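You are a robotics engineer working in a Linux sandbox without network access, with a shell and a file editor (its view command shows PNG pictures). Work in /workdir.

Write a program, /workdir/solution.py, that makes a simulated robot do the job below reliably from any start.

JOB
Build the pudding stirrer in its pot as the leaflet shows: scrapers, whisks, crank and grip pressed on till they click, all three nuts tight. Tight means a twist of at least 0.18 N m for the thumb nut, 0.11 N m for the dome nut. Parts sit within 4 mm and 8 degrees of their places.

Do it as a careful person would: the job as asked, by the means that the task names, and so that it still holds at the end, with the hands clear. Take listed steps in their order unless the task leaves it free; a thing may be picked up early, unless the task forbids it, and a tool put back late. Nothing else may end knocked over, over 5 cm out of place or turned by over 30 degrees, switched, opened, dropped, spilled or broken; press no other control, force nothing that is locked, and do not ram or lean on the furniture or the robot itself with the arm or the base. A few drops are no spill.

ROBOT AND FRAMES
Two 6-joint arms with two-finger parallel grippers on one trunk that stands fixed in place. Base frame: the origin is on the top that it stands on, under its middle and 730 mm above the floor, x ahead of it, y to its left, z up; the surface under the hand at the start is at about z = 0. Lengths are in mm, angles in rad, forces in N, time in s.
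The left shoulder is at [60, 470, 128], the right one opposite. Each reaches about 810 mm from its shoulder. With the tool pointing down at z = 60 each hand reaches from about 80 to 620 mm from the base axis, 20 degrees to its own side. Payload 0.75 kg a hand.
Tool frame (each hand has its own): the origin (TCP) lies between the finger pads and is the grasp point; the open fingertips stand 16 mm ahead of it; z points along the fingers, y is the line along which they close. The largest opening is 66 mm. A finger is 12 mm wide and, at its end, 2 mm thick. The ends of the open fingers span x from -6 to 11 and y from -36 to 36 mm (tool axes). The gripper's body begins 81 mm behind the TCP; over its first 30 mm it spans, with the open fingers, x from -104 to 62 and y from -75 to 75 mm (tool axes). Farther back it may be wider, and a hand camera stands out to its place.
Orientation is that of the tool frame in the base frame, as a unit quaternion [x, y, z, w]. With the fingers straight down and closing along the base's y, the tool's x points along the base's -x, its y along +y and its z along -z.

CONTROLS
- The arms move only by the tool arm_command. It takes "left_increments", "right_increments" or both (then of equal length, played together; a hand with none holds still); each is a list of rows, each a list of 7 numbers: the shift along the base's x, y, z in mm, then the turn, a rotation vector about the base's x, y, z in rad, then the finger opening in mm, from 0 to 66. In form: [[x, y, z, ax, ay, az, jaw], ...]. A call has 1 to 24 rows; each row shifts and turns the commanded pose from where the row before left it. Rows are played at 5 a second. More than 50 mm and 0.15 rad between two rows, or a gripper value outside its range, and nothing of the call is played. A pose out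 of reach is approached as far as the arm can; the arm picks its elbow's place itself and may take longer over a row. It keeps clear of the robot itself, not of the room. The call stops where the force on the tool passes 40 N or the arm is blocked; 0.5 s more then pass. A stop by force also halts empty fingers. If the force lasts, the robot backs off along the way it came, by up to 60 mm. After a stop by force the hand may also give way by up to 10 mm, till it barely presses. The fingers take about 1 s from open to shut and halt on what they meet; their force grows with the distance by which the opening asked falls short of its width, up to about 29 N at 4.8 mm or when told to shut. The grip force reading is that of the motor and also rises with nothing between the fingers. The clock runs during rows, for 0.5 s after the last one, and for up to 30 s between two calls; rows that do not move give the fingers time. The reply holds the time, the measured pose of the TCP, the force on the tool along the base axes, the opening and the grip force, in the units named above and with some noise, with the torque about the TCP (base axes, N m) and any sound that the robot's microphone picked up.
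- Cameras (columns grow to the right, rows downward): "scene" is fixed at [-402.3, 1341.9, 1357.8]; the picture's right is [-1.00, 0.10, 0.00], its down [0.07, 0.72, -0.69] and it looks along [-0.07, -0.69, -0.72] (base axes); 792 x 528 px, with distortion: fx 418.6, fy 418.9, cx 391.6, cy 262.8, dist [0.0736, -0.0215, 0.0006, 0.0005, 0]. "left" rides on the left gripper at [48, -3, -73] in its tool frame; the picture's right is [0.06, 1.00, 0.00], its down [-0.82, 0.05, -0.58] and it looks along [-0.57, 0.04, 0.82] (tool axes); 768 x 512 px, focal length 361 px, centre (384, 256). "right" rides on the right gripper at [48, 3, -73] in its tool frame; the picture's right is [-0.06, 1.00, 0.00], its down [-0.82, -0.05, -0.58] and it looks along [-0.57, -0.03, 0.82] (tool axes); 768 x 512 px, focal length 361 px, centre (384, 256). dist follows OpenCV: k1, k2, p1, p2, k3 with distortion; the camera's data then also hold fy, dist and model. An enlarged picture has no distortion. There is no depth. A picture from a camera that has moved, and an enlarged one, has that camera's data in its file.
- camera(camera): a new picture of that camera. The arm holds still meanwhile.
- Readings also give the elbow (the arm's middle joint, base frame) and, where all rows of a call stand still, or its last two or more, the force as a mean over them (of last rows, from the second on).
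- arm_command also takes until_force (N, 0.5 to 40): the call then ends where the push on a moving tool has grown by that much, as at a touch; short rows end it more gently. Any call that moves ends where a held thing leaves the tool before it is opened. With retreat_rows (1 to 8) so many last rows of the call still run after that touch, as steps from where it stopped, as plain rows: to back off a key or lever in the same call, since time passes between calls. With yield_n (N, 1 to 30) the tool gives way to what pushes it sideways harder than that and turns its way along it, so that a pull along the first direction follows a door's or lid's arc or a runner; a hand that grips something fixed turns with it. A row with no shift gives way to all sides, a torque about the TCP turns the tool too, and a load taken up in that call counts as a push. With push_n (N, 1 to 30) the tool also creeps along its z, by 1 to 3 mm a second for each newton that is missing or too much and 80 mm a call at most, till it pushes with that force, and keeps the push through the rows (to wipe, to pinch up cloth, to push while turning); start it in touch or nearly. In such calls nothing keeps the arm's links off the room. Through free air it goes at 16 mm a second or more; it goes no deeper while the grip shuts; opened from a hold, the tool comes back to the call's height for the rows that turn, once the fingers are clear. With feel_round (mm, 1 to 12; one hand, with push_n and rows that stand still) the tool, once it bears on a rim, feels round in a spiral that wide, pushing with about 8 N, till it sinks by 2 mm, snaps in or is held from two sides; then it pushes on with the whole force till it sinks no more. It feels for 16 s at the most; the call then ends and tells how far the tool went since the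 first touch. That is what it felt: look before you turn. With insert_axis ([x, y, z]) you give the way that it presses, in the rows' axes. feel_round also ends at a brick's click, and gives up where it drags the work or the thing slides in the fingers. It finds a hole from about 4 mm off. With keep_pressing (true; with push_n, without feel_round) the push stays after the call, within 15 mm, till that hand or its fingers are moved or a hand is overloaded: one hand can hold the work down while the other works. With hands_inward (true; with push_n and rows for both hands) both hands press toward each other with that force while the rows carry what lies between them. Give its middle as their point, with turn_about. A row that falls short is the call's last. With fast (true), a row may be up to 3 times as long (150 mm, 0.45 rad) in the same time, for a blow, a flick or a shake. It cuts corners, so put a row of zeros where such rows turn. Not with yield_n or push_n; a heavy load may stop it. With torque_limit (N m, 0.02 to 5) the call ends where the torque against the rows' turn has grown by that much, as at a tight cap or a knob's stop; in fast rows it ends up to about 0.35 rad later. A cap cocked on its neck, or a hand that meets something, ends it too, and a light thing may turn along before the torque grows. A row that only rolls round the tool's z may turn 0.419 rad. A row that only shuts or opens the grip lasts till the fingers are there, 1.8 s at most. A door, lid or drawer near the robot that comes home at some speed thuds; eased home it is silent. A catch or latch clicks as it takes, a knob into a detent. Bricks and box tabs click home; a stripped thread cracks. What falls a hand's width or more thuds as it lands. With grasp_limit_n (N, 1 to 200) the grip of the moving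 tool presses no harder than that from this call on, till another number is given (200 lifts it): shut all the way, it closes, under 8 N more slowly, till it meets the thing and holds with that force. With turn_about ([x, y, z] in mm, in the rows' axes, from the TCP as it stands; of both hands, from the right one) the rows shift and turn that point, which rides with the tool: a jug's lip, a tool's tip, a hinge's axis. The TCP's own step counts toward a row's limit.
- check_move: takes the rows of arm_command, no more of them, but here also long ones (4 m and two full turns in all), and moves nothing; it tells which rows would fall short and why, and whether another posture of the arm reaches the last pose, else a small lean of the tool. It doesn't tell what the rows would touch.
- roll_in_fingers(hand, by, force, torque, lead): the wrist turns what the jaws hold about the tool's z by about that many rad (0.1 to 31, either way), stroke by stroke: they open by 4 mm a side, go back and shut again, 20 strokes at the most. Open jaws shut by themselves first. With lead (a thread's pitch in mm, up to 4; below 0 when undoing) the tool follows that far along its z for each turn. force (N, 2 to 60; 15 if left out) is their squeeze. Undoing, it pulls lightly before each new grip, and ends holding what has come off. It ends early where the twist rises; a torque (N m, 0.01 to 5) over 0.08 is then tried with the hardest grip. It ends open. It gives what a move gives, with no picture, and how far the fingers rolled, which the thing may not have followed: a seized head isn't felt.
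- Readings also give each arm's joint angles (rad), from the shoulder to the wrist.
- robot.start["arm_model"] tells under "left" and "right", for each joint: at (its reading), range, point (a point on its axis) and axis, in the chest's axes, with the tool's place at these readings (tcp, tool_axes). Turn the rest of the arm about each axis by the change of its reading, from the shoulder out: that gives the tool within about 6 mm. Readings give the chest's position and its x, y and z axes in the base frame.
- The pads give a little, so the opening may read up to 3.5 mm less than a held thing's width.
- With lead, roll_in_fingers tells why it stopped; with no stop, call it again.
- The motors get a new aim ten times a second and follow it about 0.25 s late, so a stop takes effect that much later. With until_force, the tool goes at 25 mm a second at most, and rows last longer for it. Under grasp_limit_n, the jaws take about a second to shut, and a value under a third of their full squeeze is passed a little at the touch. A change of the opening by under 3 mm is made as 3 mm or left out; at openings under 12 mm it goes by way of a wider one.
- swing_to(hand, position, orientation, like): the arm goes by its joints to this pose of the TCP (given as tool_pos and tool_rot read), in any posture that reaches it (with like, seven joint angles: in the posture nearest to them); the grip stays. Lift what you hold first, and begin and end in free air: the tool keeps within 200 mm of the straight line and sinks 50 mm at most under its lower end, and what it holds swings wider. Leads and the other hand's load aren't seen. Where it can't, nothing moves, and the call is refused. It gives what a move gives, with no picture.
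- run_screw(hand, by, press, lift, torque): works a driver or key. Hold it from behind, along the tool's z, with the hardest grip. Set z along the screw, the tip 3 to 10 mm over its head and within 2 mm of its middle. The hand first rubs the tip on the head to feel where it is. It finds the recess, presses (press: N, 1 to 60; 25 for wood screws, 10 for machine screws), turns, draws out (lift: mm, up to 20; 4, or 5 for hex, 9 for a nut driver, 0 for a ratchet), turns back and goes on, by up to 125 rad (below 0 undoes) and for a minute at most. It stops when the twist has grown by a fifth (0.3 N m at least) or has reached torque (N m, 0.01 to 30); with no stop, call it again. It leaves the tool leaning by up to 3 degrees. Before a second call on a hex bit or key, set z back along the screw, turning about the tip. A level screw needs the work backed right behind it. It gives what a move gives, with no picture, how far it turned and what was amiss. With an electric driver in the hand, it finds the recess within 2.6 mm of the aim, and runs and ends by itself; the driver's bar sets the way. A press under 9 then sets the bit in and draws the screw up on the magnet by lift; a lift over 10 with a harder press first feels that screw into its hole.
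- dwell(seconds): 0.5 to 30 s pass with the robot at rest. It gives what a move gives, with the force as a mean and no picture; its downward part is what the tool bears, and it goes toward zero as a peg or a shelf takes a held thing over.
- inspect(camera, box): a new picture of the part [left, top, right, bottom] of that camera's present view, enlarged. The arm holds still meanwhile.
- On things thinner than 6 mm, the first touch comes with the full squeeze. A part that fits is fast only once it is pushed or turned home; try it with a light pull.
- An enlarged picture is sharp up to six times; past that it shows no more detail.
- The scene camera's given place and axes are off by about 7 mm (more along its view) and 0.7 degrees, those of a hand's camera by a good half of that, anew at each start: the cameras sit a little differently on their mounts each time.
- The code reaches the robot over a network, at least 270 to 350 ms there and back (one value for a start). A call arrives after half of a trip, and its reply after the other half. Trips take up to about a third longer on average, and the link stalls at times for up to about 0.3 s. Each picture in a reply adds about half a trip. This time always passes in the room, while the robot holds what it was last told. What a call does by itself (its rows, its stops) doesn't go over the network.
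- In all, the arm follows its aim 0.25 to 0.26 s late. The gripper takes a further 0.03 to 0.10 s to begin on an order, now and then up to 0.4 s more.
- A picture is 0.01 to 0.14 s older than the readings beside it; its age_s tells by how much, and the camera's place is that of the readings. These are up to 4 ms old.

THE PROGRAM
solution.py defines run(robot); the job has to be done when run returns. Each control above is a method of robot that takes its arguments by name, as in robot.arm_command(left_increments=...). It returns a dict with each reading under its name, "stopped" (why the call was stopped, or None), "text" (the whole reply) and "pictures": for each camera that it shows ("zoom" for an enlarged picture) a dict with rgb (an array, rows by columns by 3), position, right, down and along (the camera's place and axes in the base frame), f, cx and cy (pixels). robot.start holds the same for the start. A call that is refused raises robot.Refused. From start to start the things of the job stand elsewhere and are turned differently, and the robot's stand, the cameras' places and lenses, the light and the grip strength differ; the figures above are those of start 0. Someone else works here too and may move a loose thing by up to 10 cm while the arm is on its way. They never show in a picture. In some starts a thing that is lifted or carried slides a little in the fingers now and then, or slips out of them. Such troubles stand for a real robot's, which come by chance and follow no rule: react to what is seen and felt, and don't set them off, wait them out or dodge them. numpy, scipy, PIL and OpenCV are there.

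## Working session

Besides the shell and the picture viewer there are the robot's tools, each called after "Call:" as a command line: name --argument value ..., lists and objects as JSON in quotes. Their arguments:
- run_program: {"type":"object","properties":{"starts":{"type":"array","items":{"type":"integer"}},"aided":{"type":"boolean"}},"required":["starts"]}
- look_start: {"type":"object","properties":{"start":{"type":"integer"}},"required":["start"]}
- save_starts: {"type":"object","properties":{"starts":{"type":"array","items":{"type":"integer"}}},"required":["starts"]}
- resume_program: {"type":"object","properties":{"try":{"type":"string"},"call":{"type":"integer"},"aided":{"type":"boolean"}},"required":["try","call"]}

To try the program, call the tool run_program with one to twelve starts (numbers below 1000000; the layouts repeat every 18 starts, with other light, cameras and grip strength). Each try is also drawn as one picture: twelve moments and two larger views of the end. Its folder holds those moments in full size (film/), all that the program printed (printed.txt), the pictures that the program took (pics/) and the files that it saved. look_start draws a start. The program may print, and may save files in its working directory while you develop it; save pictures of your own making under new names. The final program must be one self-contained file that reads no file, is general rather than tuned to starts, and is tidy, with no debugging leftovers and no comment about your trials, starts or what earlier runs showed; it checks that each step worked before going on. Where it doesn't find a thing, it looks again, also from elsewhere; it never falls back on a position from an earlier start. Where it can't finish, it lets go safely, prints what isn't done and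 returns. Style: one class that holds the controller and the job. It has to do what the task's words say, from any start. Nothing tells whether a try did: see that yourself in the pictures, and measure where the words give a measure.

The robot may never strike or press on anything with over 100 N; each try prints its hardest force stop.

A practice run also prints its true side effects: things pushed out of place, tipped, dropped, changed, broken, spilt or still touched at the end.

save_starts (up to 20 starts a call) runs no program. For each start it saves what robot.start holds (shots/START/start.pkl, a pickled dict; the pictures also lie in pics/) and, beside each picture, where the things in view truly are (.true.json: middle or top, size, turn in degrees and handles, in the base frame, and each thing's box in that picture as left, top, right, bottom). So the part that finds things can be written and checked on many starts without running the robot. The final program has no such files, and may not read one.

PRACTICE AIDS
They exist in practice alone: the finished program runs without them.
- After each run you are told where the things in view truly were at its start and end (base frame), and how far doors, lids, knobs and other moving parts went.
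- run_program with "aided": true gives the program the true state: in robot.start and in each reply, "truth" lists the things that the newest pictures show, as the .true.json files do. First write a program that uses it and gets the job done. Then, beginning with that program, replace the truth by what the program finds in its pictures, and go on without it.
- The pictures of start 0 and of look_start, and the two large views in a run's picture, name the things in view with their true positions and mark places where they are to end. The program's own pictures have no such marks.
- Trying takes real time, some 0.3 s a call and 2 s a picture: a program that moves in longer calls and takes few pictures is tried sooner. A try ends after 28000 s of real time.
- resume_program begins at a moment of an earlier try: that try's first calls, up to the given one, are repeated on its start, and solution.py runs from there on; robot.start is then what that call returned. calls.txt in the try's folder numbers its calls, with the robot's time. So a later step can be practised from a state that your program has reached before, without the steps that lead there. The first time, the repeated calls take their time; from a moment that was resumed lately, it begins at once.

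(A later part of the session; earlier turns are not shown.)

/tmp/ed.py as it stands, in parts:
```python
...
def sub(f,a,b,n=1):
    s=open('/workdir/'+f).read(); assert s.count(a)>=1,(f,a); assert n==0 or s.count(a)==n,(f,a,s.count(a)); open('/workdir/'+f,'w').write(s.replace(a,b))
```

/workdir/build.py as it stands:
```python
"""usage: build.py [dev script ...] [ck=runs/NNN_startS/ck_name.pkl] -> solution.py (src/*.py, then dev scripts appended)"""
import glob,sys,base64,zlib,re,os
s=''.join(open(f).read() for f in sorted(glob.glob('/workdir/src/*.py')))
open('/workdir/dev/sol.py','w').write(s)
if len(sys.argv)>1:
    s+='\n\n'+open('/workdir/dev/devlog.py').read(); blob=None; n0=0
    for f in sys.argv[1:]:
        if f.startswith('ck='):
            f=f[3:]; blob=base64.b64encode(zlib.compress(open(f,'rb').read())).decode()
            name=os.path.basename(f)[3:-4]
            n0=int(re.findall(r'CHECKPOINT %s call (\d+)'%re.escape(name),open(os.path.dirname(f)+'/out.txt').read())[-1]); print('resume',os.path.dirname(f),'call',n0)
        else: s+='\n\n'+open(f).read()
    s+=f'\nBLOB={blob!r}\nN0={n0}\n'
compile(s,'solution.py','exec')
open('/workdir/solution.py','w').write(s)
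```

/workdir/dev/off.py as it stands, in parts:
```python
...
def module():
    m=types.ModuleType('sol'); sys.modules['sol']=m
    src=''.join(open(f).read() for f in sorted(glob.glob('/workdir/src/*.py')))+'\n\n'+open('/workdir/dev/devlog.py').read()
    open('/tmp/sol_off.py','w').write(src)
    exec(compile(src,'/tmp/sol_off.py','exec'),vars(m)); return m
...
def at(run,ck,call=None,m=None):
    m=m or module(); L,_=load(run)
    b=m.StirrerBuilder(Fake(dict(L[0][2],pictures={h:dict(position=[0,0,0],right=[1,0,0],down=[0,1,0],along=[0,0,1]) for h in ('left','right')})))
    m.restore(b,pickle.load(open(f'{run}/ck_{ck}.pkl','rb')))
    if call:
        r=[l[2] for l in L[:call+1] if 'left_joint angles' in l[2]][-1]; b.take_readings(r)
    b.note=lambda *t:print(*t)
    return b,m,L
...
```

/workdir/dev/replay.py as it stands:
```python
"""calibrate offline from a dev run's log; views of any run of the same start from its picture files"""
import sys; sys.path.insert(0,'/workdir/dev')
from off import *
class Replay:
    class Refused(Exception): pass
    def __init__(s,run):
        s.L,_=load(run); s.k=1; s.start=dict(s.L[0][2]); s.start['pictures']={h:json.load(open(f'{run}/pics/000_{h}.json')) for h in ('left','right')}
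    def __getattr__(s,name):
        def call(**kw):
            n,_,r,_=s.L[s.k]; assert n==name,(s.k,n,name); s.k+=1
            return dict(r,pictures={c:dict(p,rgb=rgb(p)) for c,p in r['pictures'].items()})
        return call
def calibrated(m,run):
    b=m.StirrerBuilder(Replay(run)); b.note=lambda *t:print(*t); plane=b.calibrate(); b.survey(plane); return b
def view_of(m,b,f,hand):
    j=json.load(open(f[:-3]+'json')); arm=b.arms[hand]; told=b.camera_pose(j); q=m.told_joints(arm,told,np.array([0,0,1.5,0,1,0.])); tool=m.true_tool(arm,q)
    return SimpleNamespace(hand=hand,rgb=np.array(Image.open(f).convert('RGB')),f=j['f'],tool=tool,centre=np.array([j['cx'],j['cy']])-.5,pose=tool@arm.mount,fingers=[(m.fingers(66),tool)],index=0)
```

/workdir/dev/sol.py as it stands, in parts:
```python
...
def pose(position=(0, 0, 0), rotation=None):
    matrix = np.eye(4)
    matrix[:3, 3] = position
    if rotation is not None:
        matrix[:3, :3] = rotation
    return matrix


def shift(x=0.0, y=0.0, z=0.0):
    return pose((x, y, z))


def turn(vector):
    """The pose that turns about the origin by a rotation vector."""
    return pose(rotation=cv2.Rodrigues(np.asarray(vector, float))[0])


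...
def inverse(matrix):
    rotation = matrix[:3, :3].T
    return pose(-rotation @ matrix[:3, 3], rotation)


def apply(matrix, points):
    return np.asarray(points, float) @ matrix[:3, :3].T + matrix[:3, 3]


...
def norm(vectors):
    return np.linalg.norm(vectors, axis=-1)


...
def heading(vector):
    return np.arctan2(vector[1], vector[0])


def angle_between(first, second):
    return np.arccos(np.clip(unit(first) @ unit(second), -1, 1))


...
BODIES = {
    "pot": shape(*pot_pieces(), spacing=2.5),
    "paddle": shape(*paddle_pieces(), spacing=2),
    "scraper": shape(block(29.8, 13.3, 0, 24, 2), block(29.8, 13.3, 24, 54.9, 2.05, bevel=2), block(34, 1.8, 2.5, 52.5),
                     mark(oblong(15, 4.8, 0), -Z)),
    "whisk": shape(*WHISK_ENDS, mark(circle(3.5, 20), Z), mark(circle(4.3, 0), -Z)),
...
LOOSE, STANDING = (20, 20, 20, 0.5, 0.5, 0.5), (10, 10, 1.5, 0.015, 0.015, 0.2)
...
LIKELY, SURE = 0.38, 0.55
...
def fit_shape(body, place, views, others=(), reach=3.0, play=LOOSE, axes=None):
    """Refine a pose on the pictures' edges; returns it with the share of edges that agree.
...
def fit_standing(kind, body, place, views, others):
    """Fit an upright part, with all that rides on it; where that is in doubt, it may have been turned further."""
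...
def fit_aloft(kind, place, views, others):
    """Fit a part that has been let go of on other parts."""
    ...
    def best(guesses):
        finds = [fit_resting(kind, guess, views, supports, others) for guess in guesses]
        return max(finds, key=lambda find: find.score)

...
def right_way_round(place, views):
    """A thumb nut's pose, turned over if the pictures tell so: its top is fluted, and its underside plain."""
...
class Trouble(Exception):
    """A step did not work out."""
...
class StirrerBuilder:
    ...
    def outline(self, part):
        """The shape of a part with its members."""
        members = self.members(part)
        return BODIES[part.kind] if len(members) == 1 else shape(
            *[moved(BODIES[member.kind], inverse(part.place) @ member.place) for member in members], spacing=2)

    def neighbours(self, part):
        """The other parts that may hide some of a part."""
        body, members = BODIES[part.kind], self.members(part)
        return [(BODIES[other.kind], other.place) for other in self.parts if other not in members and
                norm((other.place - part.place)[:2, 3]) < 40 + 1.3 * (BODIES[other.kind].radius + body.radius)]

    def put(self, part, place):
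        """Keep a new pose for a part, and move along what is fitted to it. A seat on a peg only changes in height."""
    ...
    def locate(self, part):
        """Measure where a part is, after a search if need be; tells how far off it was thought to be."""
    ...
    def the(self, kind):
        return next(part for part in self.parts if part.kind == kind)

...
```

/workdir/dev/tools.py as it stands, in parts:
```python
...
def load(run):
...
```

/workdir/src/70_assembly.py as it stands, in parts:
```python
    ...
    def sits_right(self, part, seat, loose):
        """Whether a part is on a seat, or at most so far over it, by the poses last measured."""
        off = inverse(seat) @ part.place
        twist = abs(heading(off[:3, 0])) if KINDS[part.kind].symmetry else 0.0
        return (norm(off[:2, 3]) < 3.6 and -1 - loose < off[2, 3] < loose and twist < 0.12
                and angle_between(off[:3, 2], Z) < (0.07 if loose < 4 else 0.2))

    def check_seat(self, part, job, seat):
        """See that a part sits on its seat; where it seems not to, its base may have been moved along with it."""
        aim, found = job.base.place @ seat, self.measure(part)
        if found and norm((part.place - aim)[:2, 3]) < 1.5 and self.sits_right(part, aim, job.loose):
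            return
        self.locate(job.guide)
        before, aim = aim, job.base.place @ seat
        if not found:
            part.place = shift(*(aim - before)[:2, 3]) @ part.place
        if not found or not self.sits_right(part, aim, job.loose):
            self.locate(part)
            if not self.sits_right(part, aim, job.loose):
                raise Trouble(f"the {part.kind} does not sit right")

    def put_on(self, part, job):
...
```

Call:
run_program --starts '[5013]' --aided true

```text
start 5013: the program ran to its end; ended at 1377 s after 745 calls; force stops 0; side effects: none; picture: runs/061_start5013/film.png
truly, at the start (base frame, mm): stirring pot middle [404.0, 7.0, 52.0], turned -90.0 degrees; stirrer paddle middle [435.0, 290.0, 71.0], turned -45.0 degrees; half lid middle [420.0, -274.0, 22.0], turned 0.0 degrees; half lid middle [507.0, -418.0, 22.0], turned -150.0 degrees; wooden bridge middle [365.0, -190.0, 24.0], turned 0.0 degrees; shaft bush middle [167.0, -397.0, 11.0], turned 96.0 degrees; pot scraper middle [232.0, 476.0, 7.0], turned 12.0 degrees; whisk cage middle [330.0, 310.0, 41.0], turned -90.0 degrees; thumb nut middle [330.0, 230.0, 17.0], turned -90.0 degrees; pot scraper middle [248.0, 273.0, 17.0], turned 80.0 degrees; thumb nut middle [192.0, 246.0, 7.0], turned 66.0 degrees; stirrer crank middle [295.0, -288.0, 27.0], turned -90.0 degrees; dome nut middle [244.0, -416.0, 20.0], turned 102.0 degrees; wooden grip middle [249.0, -245.0, 23.0], turned -27.0 degrees; bridge board middle [365.0, -290.0, 9.0], turned -90.0 degrees; paddle board middle [365.0, 310.0, 5.0], turned -90.0 degrees
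truly, at the end (base frame, mm): stirring pot middle [221.0, -12.0, 52.0], turned -92.0 degrees; stirrer paddle middle [221.0, -14.0, 66.0], turned -93.0 degrees; half lid middle [420.0, -274.0, 22.0], turned 0.0 degrees; half lid middle [507.0, -418.0, 22.0], turned -150.0 degrees; wooden bridge middle [221.0, -13.0, 86.0], turned 88.0 degrees; shaft bush middle [221.0, -14.0, 92.0], turned 139.0 degrees; whisk cage middle [175.0, -11.0, 41.0], turned -67.0 degrees; thumb nut middle [225.0, 92.0, 99.0], turned -128.0 degrees; pot scraper middle [217.0, -74.0, 38.0], turned 87.0 degrees; whisk cage middle [267.0, -16.0, 41.0], turned 32.0 degrees; thumb nut middle [192.0, 246.0, 7.0], turned 66.0 degrees; stirrer crank middle [295.0, -288.0, 27.0], turned -90.0 degrees; dome nut middle [244.0, -416.0, 20.0], turned 102.0 degrees; wooden grip middle [246.0, -251.0, 22.0], turned -109.0 degrees; paddle board middle [365.0, 310.0, 5.0], turned -90.0 degrees; bridge board middle [365.0, -290.0, 9.0], turned -90.0 degrees
```

```bash
cd /workdir && sed -n '/STEP 8/,$p' runs/061_start5013/out.txt | cut -c1-190 | head -70; cat src/30_fitting* | sed -n '/^def fit_standing/,/^def /p'; sed -n '/^def fit_closely/,$p' src/35_finding*; grep -n "def fit_aloft" -A25 src/*.py | cut -d- -f3- | head -40
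```

```text
[580 1019s] === STEP 8 thumb nut
[581 1019s]   permits left T[331.7 230.1 30.5] -> True  
[581 1019s]   choose_grasp thumb nut -> (0.07,left,T[331.7 230.1 30.5],46.60) lean 4 
[582 1019s]   permits left T[195.1 247.8 23.5] -> True  
[583 1019s]   permits left T[195. 247.8 22.3] -> True  
[584 1019s]   permits left T[195. 247.8 21.8] -> True  
[585 1019s]   permits left T[194.8 247.7 20. ] -> True  
[586 1019s]   permits left T[194.8 247.7 19.5] -> True  
[586 1019s]   choose_grasp thumb nut -> (0.45,left,T[194.8 247.7 19.5],46.60) lean 4 
[592 1032s]     fit group [155, 156, 157] 0.74 at [220.63 -14.17   2.15] d [0.11 0.05 0.22] r [-0.  -0.1  0.2] tilt 0.2 yaw -93.7
[600 1052s]     fit thumb nut [158, 159, 160] 0.71 at [332.26 229.9   10.16] d [-0.3  -0.36 -0.15] r [  0.1   3.9 -13.7] tilt 0.3 yaw 163.6
[600 1052s]     close thumb nut [158, 159, 160] 0.71 at [332.25 229.94  10.2 ] d [-0.01  0.04  0.03] col 0.91 tilt 0.2 yaw -26.3
[600 1052s]   hemming_in thumb nut -> None  
[601 1052s]   permits left T[332.3 229.9 29.7] -> True  
[601 1052s]   choose_grasp thumb nut . -> (0.91,left,T[332.3 229.9 29.7],46.60) lean 0 
[603 1060s]     fit thumb nut [161] 0.74 at [331.95 230.27  10.68] d [-0.3   0.27  0.49] r [0.4 0.1 0. ] tilt 0.6 yaw -26.2
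[605 1063s]   settle left T[332.3 229.9 29.7] [ 4.5  0.  11. ] -> 0.44  
[606 1065s]   take_hold left thumb nut -> None w 25.4 span 26.6 
[608 1067s]     fit thumb nut [162] 0.66 at [331.87 230.23  35.31] d [ 0.29 -0.01 -0.56] r [-0.   0.1  0.2] tilt 0.3 yaw -26.0
[608 1067s]     fit thumb nut [162] 0.66 at [331.85 230.22  35.28] d [-0.04 -0.    0.03] r [0.2 0.4 0.1] tilt 0.6 yaw -26.1
[608 1067s]     fit thumb nut [162] 0.66 at [331.87 230.24  35.3 ] d [ 0.29 -0.01 -0.56] r [-0.   0.2  0.1] tilt 0.3 yaw -25.9
[608 1067s]   fetch thumb nut . -> (left,T[-103.5  0.  92. ]) lean 1 
[610 1071s]     fit group [163] 0.76 at [220.57 -12.71   1.69] d [-0.27  1.55 -0.46] r [-0.1 -0.2 -0.1] tilt 0.1 yaw -93.7
[611 1071s]     fit thumb nut [164] 0.69 at [229.28  87.12 125.54] d [ 0.15  0.09 -0.27] r [-0.4 -0.2  0.4] tilt 0.6 yaw -49.1
[611 1071s]     fit thumb nut [164] 0.69 at [229.35  87.08 125.56] d [ 0.01  0.   -0.02] r [-0.4 -0.6  0.4] tilt 0.9 yaw -49.5
[611 1071s]     fit thumb nut [164] 0.71 at [229.31  87.11 125.6 ] d [ 0.18  0.08 -0.33] r [-0.7 -0.6  0.4] tilt 0.8 yaw -49.2
[614 1077s]   settle left T[227.7 89. 126.5] [ 0.04  0.15 17.27] -> 0.45  
[615 1077s]     fit thumb nut [165] 0.71 at [227.44  89.21 108.91] d [-0.1  -0.03  0.14] r [-0.2  0.2  0.1] tilt 0.3 yaw -48.7
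[615 1077s]     fit thumb nut [165] 0.70 at [227.42  89.22 108.87] d [-0.02  0.01  0.04] r [0.2 0.3 0.2] tilt 0.6 yaw -48.9
[615 1077s]     fit thumb nut [165] 0.71 at [227.42  89.21 108.88] d [-0.11 -0.02  0.17] r [-0.1  0.4  0.3] tilt 0.5 yaw -48.9
[615 1077s]     fit thumb nut [165] 0.70 at [227.4   89.27 109.03] d [-0.01 -0.    0.02] r [-0.  0.  0.] tilt 0.2 yaw -48.6
[618 1082s]   lower left T[227.5 89.  94.2] -> 4.92 [0.26 2.11 4.96] ['stopped in row 2 (left hand): the force on the tool changed by as much as w'] 
[626 1095s]     fit thumb nut [166, 167, 168] 0.70 at [227.6   91.2   98.94] d [-0.17  0.08 -0.22] r [-0.4  0.3 -7.3] tilt 0.7 yaw -55.7
[633 1114s]     fit group [169, 170, 171] 0.77 at [220.62 -14.15   1.94] d [-0.03  0.01 -0.21] r [ 0.  -0.   0.1] tilt 0.2 yaw -93.6
[633 1114s]   sits_right thumb nut T[227.3 89.1 94. ] 10.00 -> True [-1.43  1.62  4.91] 
[639 1126s]     fit group [172, 173, 174] 0.74 at [220.61 -13.92   2.09] d [0.06 0.21 0.15] r [ 0.   0.1 -0. ] tilt 0.2 yaw -93.6
[647 1147s]     fit thumb nut [175, 176, 177] 0.74 at [227.6   90.96  98.88] d [ 0.19  1.73 -0.23] r [-0.3  0.4 -9.2] tilt 0.6 yaw -57.8
[651 1156s]   wind left -2.7 drift [ 0.23 -0.41  2.03] [-12.56  37.35] axis change [-11.12  16.9    0.74]
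[654 1161s]   wind left 2.7 drift [-0.44 -0.43  0.22] [1.91 0.03] axis change [ 0.98 -0.12 -0.06]
[655 1161s]     fit thumb nut [178] 0.72 at [227.86  90.86  99.18] d [ 0.26 -0.1   0.29] r [0. 0. 0.] tilt 0.0 yaw 0.0
[657 1166s]   settle left T[227.9 90.9 118.7] [ 4.5  0.  11. ] 0.80 0.80 4 -> 0.60  
[662 1180s]   roll left 5.40 True tw -0.01 j6 -2.71 [227.91  90.99 117.99] []
[665 1186s]   wind left 2.7 drift [ 0.26 -0.48  0.11] [ 1.  -2.4] axis change [ 0.28 -1.3   0.03]
[666 1186s]     fit thumb nut [179] 0.73 at [227.73  90.47  98.6 ] d [-0.14 -0.39 -0.58] r [-0.  -0.1 -0. ] tilt 0.1 yaw -0.0
[669 1199s]   roll left 5.40 True tw 0.02 j6 -2.68 [227.99  90.92 117.26] []
[672 1206s]   wind left 2.7 drift [-0.17 -0.12  0.  ] [0.84 0.28] axis change [ 0.46  0.09 -0.02]
[673 1206s]     fit thumb nut [180] 0.73 at [227.35  90.66  97.92] d [-0.39  0.18 -0.68] r [ 0.1 -0.1 -0. ] tilt 0.1 yaw -0.0
[676 1218s]   roll left 5.40 True tw 0.01 j6 -2.69 [227.98  91.04 116.75] []
[679 1224s]   wind left 2.7 drift [ 0.61 -1.43  0.2 ] [ 3.71 -6.73] axis change [ 1.24 -3.73  0.07]
[680 1224s]     fit thumb nut [181] 0.74 at [227.58  90.54  97.37] d [ 0.22 -0.11 -0.54] r [-0.  -0.1 -0. ] tilt 0.1 yaw -0.0
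[683 1238s]   roll left 5.40 True tw 0.05 j6 -2.69 [228.12  90.96 116.34] []
[686 1244s]   wind left 2.7 drift [ 0.58 -1.96 -1.23] [  4.64 -11.83] axis change [ 1.28 -6.37  0.18]
[687 1244s]     fit thumb nut [182] 0.76 at [226.69  91.44  96.35] d [-0.9   0.9  -1.02] r [-0.1 -0.1 -0. ] tilt 0.1 yaw -0.0
[690 1250s]   settle left T[226.7 91.4 115.8] [ 4.5  0.  11. ] 0.80 0.80 4 -> 0.74  
[696 1274s]   roll left 5.40 True tw 0.06 j6 -2.69 [226.61  91.84 115.72] []
[699 1280s]   wind left 2.7 drift [-0.68 -0.33  1.34] [-5.91 -1.34] axis change [-3.15 -0.16  0.12]
[700 1280s]     fit thumb nut [183] 0.75 at [226.17  91.37  95.44] d [-0.53 -0.06 -0.91] r [-0.  -0.1  0. ] tilt 0.1 yaw 0.0
[702 1285s]   settle left T[226.2 91.4 114.9] [ 4.5  0.  11. ] 0.80 0.80 4 -> 0.64  
[708 1308s]   roll left 5.40 True tw 0.04 j6 -2.71 [226.27  92.35 114.72] []
[711 1314s]   wind left 2.7 drift [ 0.22 -1.42 -0.03] [ 5.84 -5.7 ] axis change [ 2.46 -3.34  0.  ]
[712 1314s]     fit thumb nut [184] 0.74 at [226.47  91.54  94.55] d [ 0.3   0.18 -0.9 ] r [-0.  0.  0.] tilt 0.0 yaw 0.0
[717 1340s]   roll left 5.40 True tw 0.07 j6 -2.69 [225.8   92.11 113.98] []
[720 1346s]   wind left 2.7 drift [ 0.49 -0.38  0.31] [ 2.39 -1.87] axis change [ 1.03 -1.16 -0.  ]
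[721 1346s]     fit thumb nut [185] 0.75 at [224.69  91.89  94.03] d [-1.78  0.33 -0.52] r [ 0.2  0.  -0. ] tilt 0.2 yaw -0.0
[723 1349s]   roll left 5.40 False tw -0.10 j6 2.57 [224.69  91.8  114.61] ['stopped in row 3 (left hand): the torque grew by the amount asked; the comm']
[725 1352s]   wind left 2.0 drift [-0.67 -0.23  0.02] [-6.63 -2.69] axis change [0. 0. 0.]
[726 1352s]     fit thumb nut [186] 0.76 at [224.46  92.39  93.1 ] d [-0.22  0.51 -0.93] r [-0.1  0.  -0. ] tilt 0.1 yaw -0.0
[728 1356s]   settle left T[227.1 95.4 112.6] [ 4.5  0.  11. ] 0.80 0.80 4 -> 0.50  
[731 1360s]   roll left 0.03 True tw 0.16 j6 1.99 [227.81  95.32 112.24] []
[732 1361s]   roll left 0.03 True tw 0.21 j6 1.97 [227.98  95.3  112.25] []
def fit_closely(kind, place, views, supports, others):
    """Fit a loose part to enlarged pictures; it may also lie end for end, or askew on something."""
    finds, tilts = [fit_loose(kind, place, views, supports, others)], LOOKS[kind].tilts
    flips = [np.radians(tilt) for tilt in tilts if tilt % 180 == 0 and len(tilts) > 1]
    for flip, tip in product(flips, (0 * Z, 0.4 * Z, -0.4 * Z, 0.25 * X, -0.25 * X)):
        guess = finds[0].place @ about(BODIES[kind].middle, turn(flip * Y) @ turn(tip))
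        finds.append(fit_resting(kind, guess, views, supports, others))
    find = max(finds, key=lambda find: find.score)
    if flips and find.match < SURE and colour_score(kind, find.place, views) > 0.15:
        finds += [fit_resting(kind, guess, views, supports, others)
                  for guess in askew(kind, find.place, views, others, (0, 4), np.pi)]
    find = max(finds, key=lambda find: find.score + 0.01 * find.place[:3, 2] @ place[:3, 2]
               + (slot_score(find.place, views) if kind == "scraper" else 0))
    return find.place, min(find.match, 0.3 + 2 * colour_score(kind, find.place, views)) if flips else find.match


def candidates(field, kinds, supports, others=(), breadth=1):
    """Where parts of some kinds may lie, apart from each other and from some placed bodies; best first."""
    finds, kept = [], []
    for kind in kinds:
        places = [place for place in matches(field, kind, supports) if not overlaps(kind, place, others)]
        for place in places[:breadth * (9 if len(LOOKS[kind].tilts) > 1 else 4)]:
            middle = apply(place, BODIES[kind].middle)
            views = sorted((view for view in field.views if shown(view, middle[None], field.screens)[0]),
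                           key=lambda view: norm(view.pose[:3, 3] - middle))[:8 if kind in BOARDS else 4]
            finds += [fit_loose(kind, place, views, supports)] if views else []
    for find in sorted(finds, key=lambda find: -find.score):
        if not overlaps(find.kind, find.place, [*others, *((BULKS[each.kind], each.place) for each in kept)]):
            kept.append(find)
    return kept


def levelling(feet):
    """The motion that brings some points of a nearly level plane to z = 0."""
    slope_x, slope_y, height = np.linalg.lstsq(np.c_[feet[:, :2], np.ones(len(feet))], feet[:, 2], rcond=None)[0]
    return swing((-slope_x, -slope_y, 1), Z) @ shift(z=-height)


def facing(place, direction):
    """Of the two poses of a part that looks the same after half a turn, the one whose x is nearer to a direction."""
    return place if place[:3, 0] @ direction > 0 else place @ turn(np.pi * Z)
src/35_finding.py:181:def fit_aloft(kind, place, views, others):
    """Fit a part that has been let go of on other parts."""
    body = BODIES[kind]
    fits = [fit_shape(body, place, views, others, 5.0)]
    if views and fits[0][1] < SURE:
        fits += [fit_shape(body, guess, views, others, 2.5)
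                 for guess in askew(kind, place, views, others, (0, 6, -6), 0.9)]
    return max(((place, match * in_sight(body, place, views, others)) for place, match in fits), key=lambda fit: fit[1])


def colour_score(kind, place, views):
    """How well the pictures show a part's colour where it is placed, up to 1."""
    inside = apply(place, core(kind))
    return np.mean([np.clip(tints(view, project(view, inside)[None]) @ LOOKS[kind].tint, -0.5, 1) for view in views])


def overlaps(kind, place, others):
    """Whether a placed part would lie within one of some other placed bodies."""
    inside = apply(place, core(kind))
    return any((depth_inside(body, apply(inverse(there), inside)) > -4).mean() > 0.2 for body, there in others)


def floor(supports, points):
    """The height of the support under each of some points."""
    points = points * (1, 1, 0) + 2 * Z
    return np.max([np.where(depth_inside(body, apply(inverse(place), points)) > 0, body.high[2], 0.0)
```

```bash
cd /workdir && cat > /tmp/r5013.py <<'E'
import sys; sys.path.insert(0,'/workdir/dev')
from replay import *
np.set_printoptions(precision=2,suppress=True)
m=module(); b,_,L=at('runs/061_start5013','s8',m=m)
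R='runs/060_start5013/pics/'
def V(n):
    f=glob.glob(R+f'{n}_*.png')[0]; j=json.load(open(f[:-3]+'json')); best=None
    for h in ('left','right'):
        try:
            v=view_of(m,b,f,h); e=np.linalg.norm(v.pose[:3,3]-j['position'])
            if best is None or e<best[0]: best=(e,v)
        except Exception as x: print(x)
    print(n,best[1].hand,round(best[0],1)); return best[1]
pot=b.the('pot'); nut=[p for p in b.parts if p.kind=='thumb nut'][0]
for ns in ((632,634,636),(677,679,681),(693,695,697)):
    vs=[V(n) for n in ns]; P,s=m.fit_standing('pot',b.outline(pot),pot.place,vs,[])
    for _ in range(2): P,s=m.fit_standing('pot',b.outline(pot),P,vs,[])
    print('pot',P[:3,3],np.degrees(m.heading(P[:3,0])),s, 'stud',m.apply(P,(-103.5,0,92)))
others=[(m.BODIES[p.kind],p.place) for p in b.parts if p.kind in('pot','bridge')]
for ns in ((670,672,674),(684,686,689),(700,702,705)):
    vs=[V(n) for n in ns]
    for dz in (5,9):
        G=P@m.shift(-103.5,0,92+dz)
        for _ in range(2): G,s=m.fit_aloft('thumb nut',G,vs,others)
        G2=m.right_way_round(G,vs)
        print('nut',G[:3,3],'tilt',np.degrees(m.angle_between(G[:3,2],m.Z)),s,'flip',G2 is not G)
E
python3 /tmp/r5013.py
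```

```text
632 right 7.8
634 right 14.3
636 right 11.3
pot [225.09 -14.72   2.09] -93.49977225849064 0.6543104991237362 stud [231.61  88.5   94.17]
677 right 11.9
679 left 3.7
681 right 9.6
pot [233.22 -11.49   2.14] -87.92306521035908 0.4821566101816259 stud [229.47  91.99  94.09]
693 right 12.0
695 right 5.9
697 right 10.3
pot [233.16 -11.24   1.72] -87.96963650230083 0.6923751740102517 stud [229.52  92.16  93.76]
670 left 12.9
672 left 2.0
674 left 10.9
nut [229.78  93.88  98.97] tilt 0.26467329132304634 0.7265623585418649 flip False
nut [229.7   93.88  99.01] tilt 0.4340444350007804 0.7256493886393361 flip False
684 left 10.8
686 left 14.0
689 left 2.0
nut [229.87  93.85  98.62] tilt 0.2805191484601863 0.7141098309580509 flip False
nut [229.86  93.75  98.62] tilt 0.4068011009742684 0.7060614341927826 flip False
700 left 10.8
702 left 13.9
705 left 2.0
nut [229.75  93.8   98.8 ] tilt 0.5659289205393637 0.7241227759339682 flip False
nut [229.83  93.86  98.8 ] tilt 0.2688156081405096 0.7271441318456354 flip False
```

```bash
cd /workdir && grep -n "def fit_standing" -A16 src/*.py | cut -d- -f3- ; cat >> /tmp/r5013.py <<'E'
print('---')
def VH(n,h): return view_of(m,b,glob.glob(R+f'{n}_*.png')[0],h)
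vs=[VH(n,'right') for n in (632,634,636)]; P0,s=m.fit_standing('pot',b.outline(pot),pot.place,vs,[]); P0,s=m.fit_standing('pot',b.outline(pot),P0,vs,[]); print(P0[:3,3],s)
for h in ('left','right'):
  vs=[VH(n,h) for n in (677,679,681)]; P=P0
  for _ in range(3):
    P,s=m.fit_standing('pot',b.outline(pot),P,vs,[(m.BODIES['thumb nut'],G)])
    print(h,'pot',P[:3,3],np.degrees(m.heading(P[:3,0])),s, 'stud',m.apply(P,(-103.5,0,92)))
for n in (632,634,636,670,672,674,677,679,681,684,686,689): print(n,json.load(open(glob.glob(R+f'{n}_*.json')[0]))['position'])
E
python3 /tmp/r5013.py | sed -n '/---/,$p'; sed -n '/^def fit_shape/,/^def /p' src/30_fitting*
```

```text
src/35_finding.py:156:def fit_standing(kind, body, place, views, others):
    """Fit an upright part, with all that rides on it; where that is in doubt, it may have been turned further."""
    fits = [fit_shape(body, place, views, others, 5.0, STANDING)]
    if views and fits[0][1] < SURE:
        far = np.pi if kind == "crank" else 0.4 * bool(KINDS[kind].symmetry)
        turns = [place @ turn(yaw * Z) for yaw in np.arange(-far, far + 0.01, 2.5 / body.radius)]
        fits += [fit_shape(body, guess, views, others, 2.0, STANDING) for guess in sweep(body, turns, views, others)]
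    return max(fits, key=lambda fit: fit[1])


def in_sight(body, place, views, others):
    """What a match counts for: less than 1 where other bodies would hide over half of a body's edges."""
    left, whole = (sum(seen_edges(body, place, view, each).weights.sum() for view in views) for each in (others, ()))
    return min(2 * left / max(whole, 1), 1)


def askew(kind, place, views, others, rises, most):
---
[225.09 -14.72   2.09] 0.6544096775898477
left pot [233.88 -22.17   2.05] -114.99318339106972 0.06913512864324287 stud [277.73  71.39  94.25]
left pot [247.    -9.04   2.38] -99.73131181889279 0.06124156255995033 stud [265.57  92.26  94.95]
left pot [258.44  -0.09   3.14] -95.38877173990863 0.11341007818938487 stud [269.64 101.8   96.24]
right pot [233.17 -11.18   1.7 ] -87.94863387673797 0.7026581027789489 stud [229.46  92.17  93.79]
right pot [233.18 -11.18   1.69] -87.94939532769922 0.7038588915931641 stud [229.47  92.17  93.79]
right pot [233.18 -11.17   1.68] -87.9487615440402 0.7038956683725894 stud [229.47  92.17  93.78]
632 [78.0, -114.9, 316.9]
634 [371.8, -107.9, 313.9]
636 [220.3, -185.9, 322.9]
670 [258.0, 142.3, 313.9]
672 [68.4, 92.1, 244.2]
674 [172.4, 252.3, 249.0]
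677 [285.1, -174.0, 311.0]
679 [102.6, -5.5, 347.8]
681 [121.2, -156.0, 319.8]
684 [221.8, 262.8, 244.9]
686 [353.9, 103.0, 284.8]
689 [68.0, 93.8, 252.0]
def fit_shape(body, place, views, others=(), reach=3.0, play=LOOSE, axes=None):
    """Refine a pose on the pictures' edges; returns it with the share of edges that agree.

    play is how far the pose is expected to be off, along and about the given axes. Each
    picture may also slide a little, for what the calibration leaves over.
    """
    axes = np.eye(3) if axes is None else axes[:3, :3]
    stiffness = np.r_[1 / np.array(play, float) ** 2, np.full(2 * len(views), 1 / 0.25 ** 2)]
    total, score = np.zeros(len(stiffness)), 0.0
    for width in [reach / 1.8 ** k for k in range(9) if reach / 1.8 ** k > 0.3] + [0.22, 0.18]:
        middle, blocks = apply(place, body.middle), []
        for k, view in enumerate(views):
            edges = seen_edges(body, place, view, others)
            if len(edges.points) < 5:
                continue
            sight = edges.points - view.pose[:3, 3]
            normal = unit(np.cross(sight, edges.normals[:, ::-1] * (1, -1) @ view.pose[:3, :2].T))
            normal *= np.sign((normal * (edges.normals @ view.pose[:3, :2].T)).sum(1))[:, None]
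            per_mm = ((project(view, edges.points + 0.1 * normal) - edges.pixels) * edges.normals).sum(1) / 0.1
            spread = np.maximum(width, 0.9 / per_mm)
            offsets, strengths = edge_candidates(view, edges, int(np.median(per_mm * (2.5 * spread + 0.6))) + 3)
            rows = np.zeros((len(normal), len(total)))
            rows[:, :6] = np.c_[normal @ axes, np.cross(edges.points - middle, normal) @ axes]
            rows[:, 6 + 2 * k:8 + 2 * k] = edges.normals
            blocks.append((rows, offsets / per_mm[:, None], strengths, spread, edges.weights / edges.weights.sum()))
        if not blocks:
            return place, 0.0
        total_before, step = np.r_[total[:6], np.zeros(len(total) - 6)], np.r_[np.zeros(6), total[6:]]
        for _ in range(4):
            system, pull, scores = np.diag(stiffness), -stiffness * total_before, []
            for rows, offsets, strengths, spread, weights in blocks:
                likely = strengths * np.exp(-0.5 * ((offsets - (rows @ step)[:, None]) / spread[:, None]) ** 2)
                best = likely.argmax(1)[:, None]
                likely, offset = (np.take_along_axis(values, best, 1)[:, 0] for values in (likely, offsets))
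                weight = 40 * weights * likely / (likely + 0.25) / spread ** 2
                system, pull = system + rows.T @ (rows * weight[:, None]), pull + rows.T @ (weight * offset)
                scores.append(weights @ likely)
            step, score = np.linalg.solve(system, pull), np.sum(scores) / len(views)
        total = total_before + step
        place = pose(axes @ step[:3]) @ about(middle, turn(axes @ step[3:6])) @ place
    return place, score
```

```bash
cd /workdir && grep -n "^LIKELY\|^SURE\|^STANDING\|LIKELY, " src/*.py | head -4; cat >> /tmp/r5013.py <<'E'
print('+++')
b.put(pot,P0); nut.place=G; rng=np.random.default_rng(0)
vs=[VH(n,'right') for n in (677,679,681)]; body=b.outline(pot); oth=b.neighbours(pot)
for k in range(10):
    g=P0@m.shift(*rng.normal(0,.5,3))@m.turn(rng.normal(0,.004)*m.Z)
    P1,s1=m.fit_shape(body,g,vs,oth,5.0,m.STANDING)
    P,s=m.fit_standing('pot',body,g,vs,oth)
    print('first',P1[:3,3],round(np.degrees(m.heading(P1[:3,0])),1),round(s1,2),'final',P[:3,3],round(np.degrees(m.heading(P[:3,0])),1),round(s,2),'off',(m.inverse(P@m.shift(-103.5,0,92))@G)[:3,3])
E
python3 /tmp/r5013.py | sed -n '/+++/,$p'
```

```text
src/30_fitting.py:9:LIKELY, SURE = 0.38, 0.55
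+++
first [233.1  -11.23   1.86] -90.5 0.54 final [233.18 -11.21   1.71] -88.0 0.71 off [-1.69  0.42  5.01]
first [233.07 -11.28   1.95] -91.1 0.54 final [233.17 -11.21   1.72] -88.0 0.72 off [-1.7   0.42  5.  ]
first [233.07 -11.28   1.95] -91.0 0.54 final [233.18 -11.2    1.7 ] -88.0 0.71 off [-1.69  0.42  5.01]
first [231.87  -9.58  -0.46] -91.9 0.31 final [233.18 -11.2    1.69] -88.0 0.72 off [-1.69  0.42  5.02]
first [233.37 -11.09   1.57] -90.5 0.51 final [233.17 -11.21   1.72] -88.0 0.71 off [-1.69  0.42  5.01]
first [233.17 -11.21   1.7 ] -88.0 0.71 final [233.17 -11.21   1.7 ] -88.0 0.71 off [-1.7   0.42  5.01]
first [233.13 -11.23   1.81] -90.4 0.52 final [233.18 -11.2    1.7 ] -88.0 0.72 off [-1.7   0.42  5.01]
first [233.1  -11.22   1.84] -90.5 0.54 final [233.18 -11.2    1.7 ] -88.0 0.72 off [-1.69  0.42  5.02]
first [233.06 -11.29   1.93] -91.7 0.53 final [233.18 -11.21   1.71] -88.0 0.71 off [-1.69  0.42  5.01]
first [233.14 -11.25   1.87] -89.3 0.55 final [233.14 -11.25   1.87] -89.3 0.55 off [-1.68 -2.19  4.89]
```

```bash
cd /workdir && cat /tmp/ed.py && grep -n "^def sweep" -A22 src/*.py | cut -d- -f3- && grep -n "def norm\|^norm\|norm =" src/*.py && python3 - <<'E'
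import sys; sys.path.insert(0,'/tmp')
from ed import sub
sub('src/35_finding.py','''    """Fit an upright part, with all that rides on it; where that is in doubt, it may have been turned further."""
    fits = [fit_shape(body, place, views, others, 5.0, STANDING)]
    if views and fits[0][1] < SURE:
''','''    """Fit an upright part, with all that rides on it; if it has moved or fits badly, it may have turned further."""
    fits = [fit_shape(body, place, views, others, 5.0, STANDING)]
    shifted = norm(apply(fits[0][0], body.corners) - apply(place, body.corners)).max() > 3
    if views and (shifted or fits[0][1] < SURE):
        fits.append(fit_shape(body, fits[0][0], views, others, 5.0, STANDING))
''')
sub('src/70_assembly.py','''        self.locate(job.guide)
        before, aim = aim, job.base.place @ seat
        if not found:
            part.place = shift(*(aim - before)[:2, 3]) @ part.place
        if not found or not self.sits_right(part, aim, job.loose):
            self.locate(part)
            if not self.sits_right(part, aim, job.loose):
                raise Trouble(f"the {part.kind} does not sit right")
''','''        for seen in (found, True):
            self.locate(job.guide)
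            before, aim = aim, job.base.place @ seat
            if not seen:
                part.place = shift(*(aim - before)[:2, 3]) @ part.place
            if not seen or not self.sits_right(part, aim, job.loose):
                self.locate(part)
            if self.sits_right(part, aim, job.loose):
                return
        raise Trouble(f"the {part.kind} does not sit right")
''')
E
python3 /tmp/r5013.py | sed -n '/+++/,$p'
```

```text
import re
def sub(f,a,b,n=1):
    s=open('/workdir/'+f).read(); assert s.count(a)>=1,(f,a); assert n==0 or s.count(a)==n,(f,a,s.count(a)); open('/workdir/'+f,'w').write(s.replace(a,b))
src/35_finding.py:128:def sweep(body, guesses, views, others=()):
    """The best few of many guesses at a pose, each shifted sideways to where the pictures' edges agree most."""
    middles = np.array([apply(guess, body.middle) for guess in guesses])
    spot, steps = middles.mean(0), np.array(list(product(np.arange(-14, 15, 2), np.arange(-14, 15, 2), [0])))
    maps, offsets, found, best = [], [], [], []
    for view in views:
        scale, centre = view.f / norm(spot - view.pose[:3, 3]), project(view, spot)
        span, step = 1.5 * (body.radius + norm(middles - spot).max() + 15) * scale, max(scale / 2, 1.0)
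        window = centre + np.mgrid[-span:span:step, -span:span:step].T
        edges = crests(sample(prepared(view), window), view.grain * step ** 0.5, max(1.2 * scale / step, 1.2))
        edges *= ((window >= 0) & (window < PICTURE)).all(2)
        maps.append((np.dstack([edges.real, edges.imag]), step))
        offsets.append(project(view, spot + steps) - centre - window[0, 0])
    for guess in guesses:
        scores = np.zeros(len(steps))
        for view, (picture, step), offset in zip(views, maps, offsets):
            edges = seen_edges(body, guess, view, others, most=int(np.clip(4 * body.radius, 120, 350)))
            if len(edges.points) > 4:
                angles = 2 * np.arctan2(*edges.normals.T[::-1])
                weights = np.c_[np.cos(angles), np.sin(angles)] * edges.weights[:, None] / edges.weights.sum()
                scores += np.tensordot(sample(picture, (edges.pixels + offset[:, None]) / step), weights)
        found.append((scores.max(), pose(steps[scores.argmax()]) @ guess))
    for _, guess in sorted(found, key=lambda item: -item[0]):
src/00_geometry.py:61:def norm(vectors):
+++
first [233.32 -11.15   1.64] -90.4 0.51 final [233.18 -11.21   1.72] -88.0 0.71 off [-1.69  0.42  5.01]
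first [233.05 -11.32   1.98] -92.0 0.52 final [233.18 -11.2    1.7 ] -88.0 0.71 off [-1.69  0.41  5.02]
first [233.1  -11.26   1.88] -90.5 0.53 final [233.18 -11.2    1.7 ] -88.0 0.72 off [-1.69  0.42  5.02]
first [231.92  -9.36  -0.56] -91.9 0.32 final [233.18 -11.17   1.65] -88.0 0.72 off [-1.69  0.42  5.03]
first [233.12 -11.22   1.82] -90.5 0.52 final [233.18 -11.2    1.7 ] -88.0 0.71 off [-1.69  0.41  5.02]
first [233.17 -11.21   1.71] -88.0 0.71 final [233.18 -11.2    1.7 ] -88.0 0.71 off [-1.69  0.42  5.01]
first [233.36 -11.11   1.58] -90.5 0.51 final [233.18 -11.2    1.7 ] -88.0 0.71 off [-1.69  0.41  5.02]
first [233.35 -11.11   1.59] -90.5 0.51 final [233.18 -11.2    1.7 ] -88.0 0.71 off [-1.69  0.42  5.02]
first [233.05 -11.3    1.97] -92.0 0.53 final [233.18 -11.21   1.71] -88.0 0.71 off [-1.69  0.42  5.01]
first [233.11 -11.21   1.88] -89.9 0.55 final [233.18 -11.21   1.72] -88.0 0.71 off [-1.69  0.42  5.01]
```

```bash
cd /workdir && python3 build.py && python3 dev/lint.py && cp solution.py dev/final_c.py && diff dev/final_b.py solution.py
```

```text
attrs never read []
undefined []
long [] 2409 lines
873c873
<     """Fit an upright part, with all that rides on it; where that is in doubt, it may have been turned further."""
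---
>     """Fit an upright part, with all that rides on it; if it has moved or fits badly, it may have turned further."""
875c875,877
<     if views and fits[0][1] < SURE:
---
>     shifted = norm(apply(fits[0][0], body.corners) - apply(place, body.corners)).max() > 3
>     if views and (shifted or fits[0][1] < SURE):
>         fits.append(fit_shape(body, fits[0][0], views, others, 5.0, STANDING))
2063,2070c2065,2074
<         self.locate(job.guide)
<         before, aim = aim, job.base.place @ seat
<         if not found:
<             part.place = shift(*(aim - before)[:2, 3]) @ part.place
<         if not found or not self.sits_right(part, aim, job.loose):
<             self.locate(part)
<             if not self.sits_right(part, aim, job.loose):
<                 raise Trouble(f"the {part.kind} does not sit right")
---
>         for seen in (found, True):
>             self.locate(job.guide)
>             before, aim = aim, job.base.place @ seat
>             if not seen:
>                 part.place = shift(*(aim - before)[:2, 3]) @ part.place
>             if not seen or not self.sits_right(part, aim, job.loose):
>                 self.locate(part)
>             if self.sits_right(part, aim, job.loose):
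>                 return
>         raise Trouble(f"the {part.kind} does not sit right")
```

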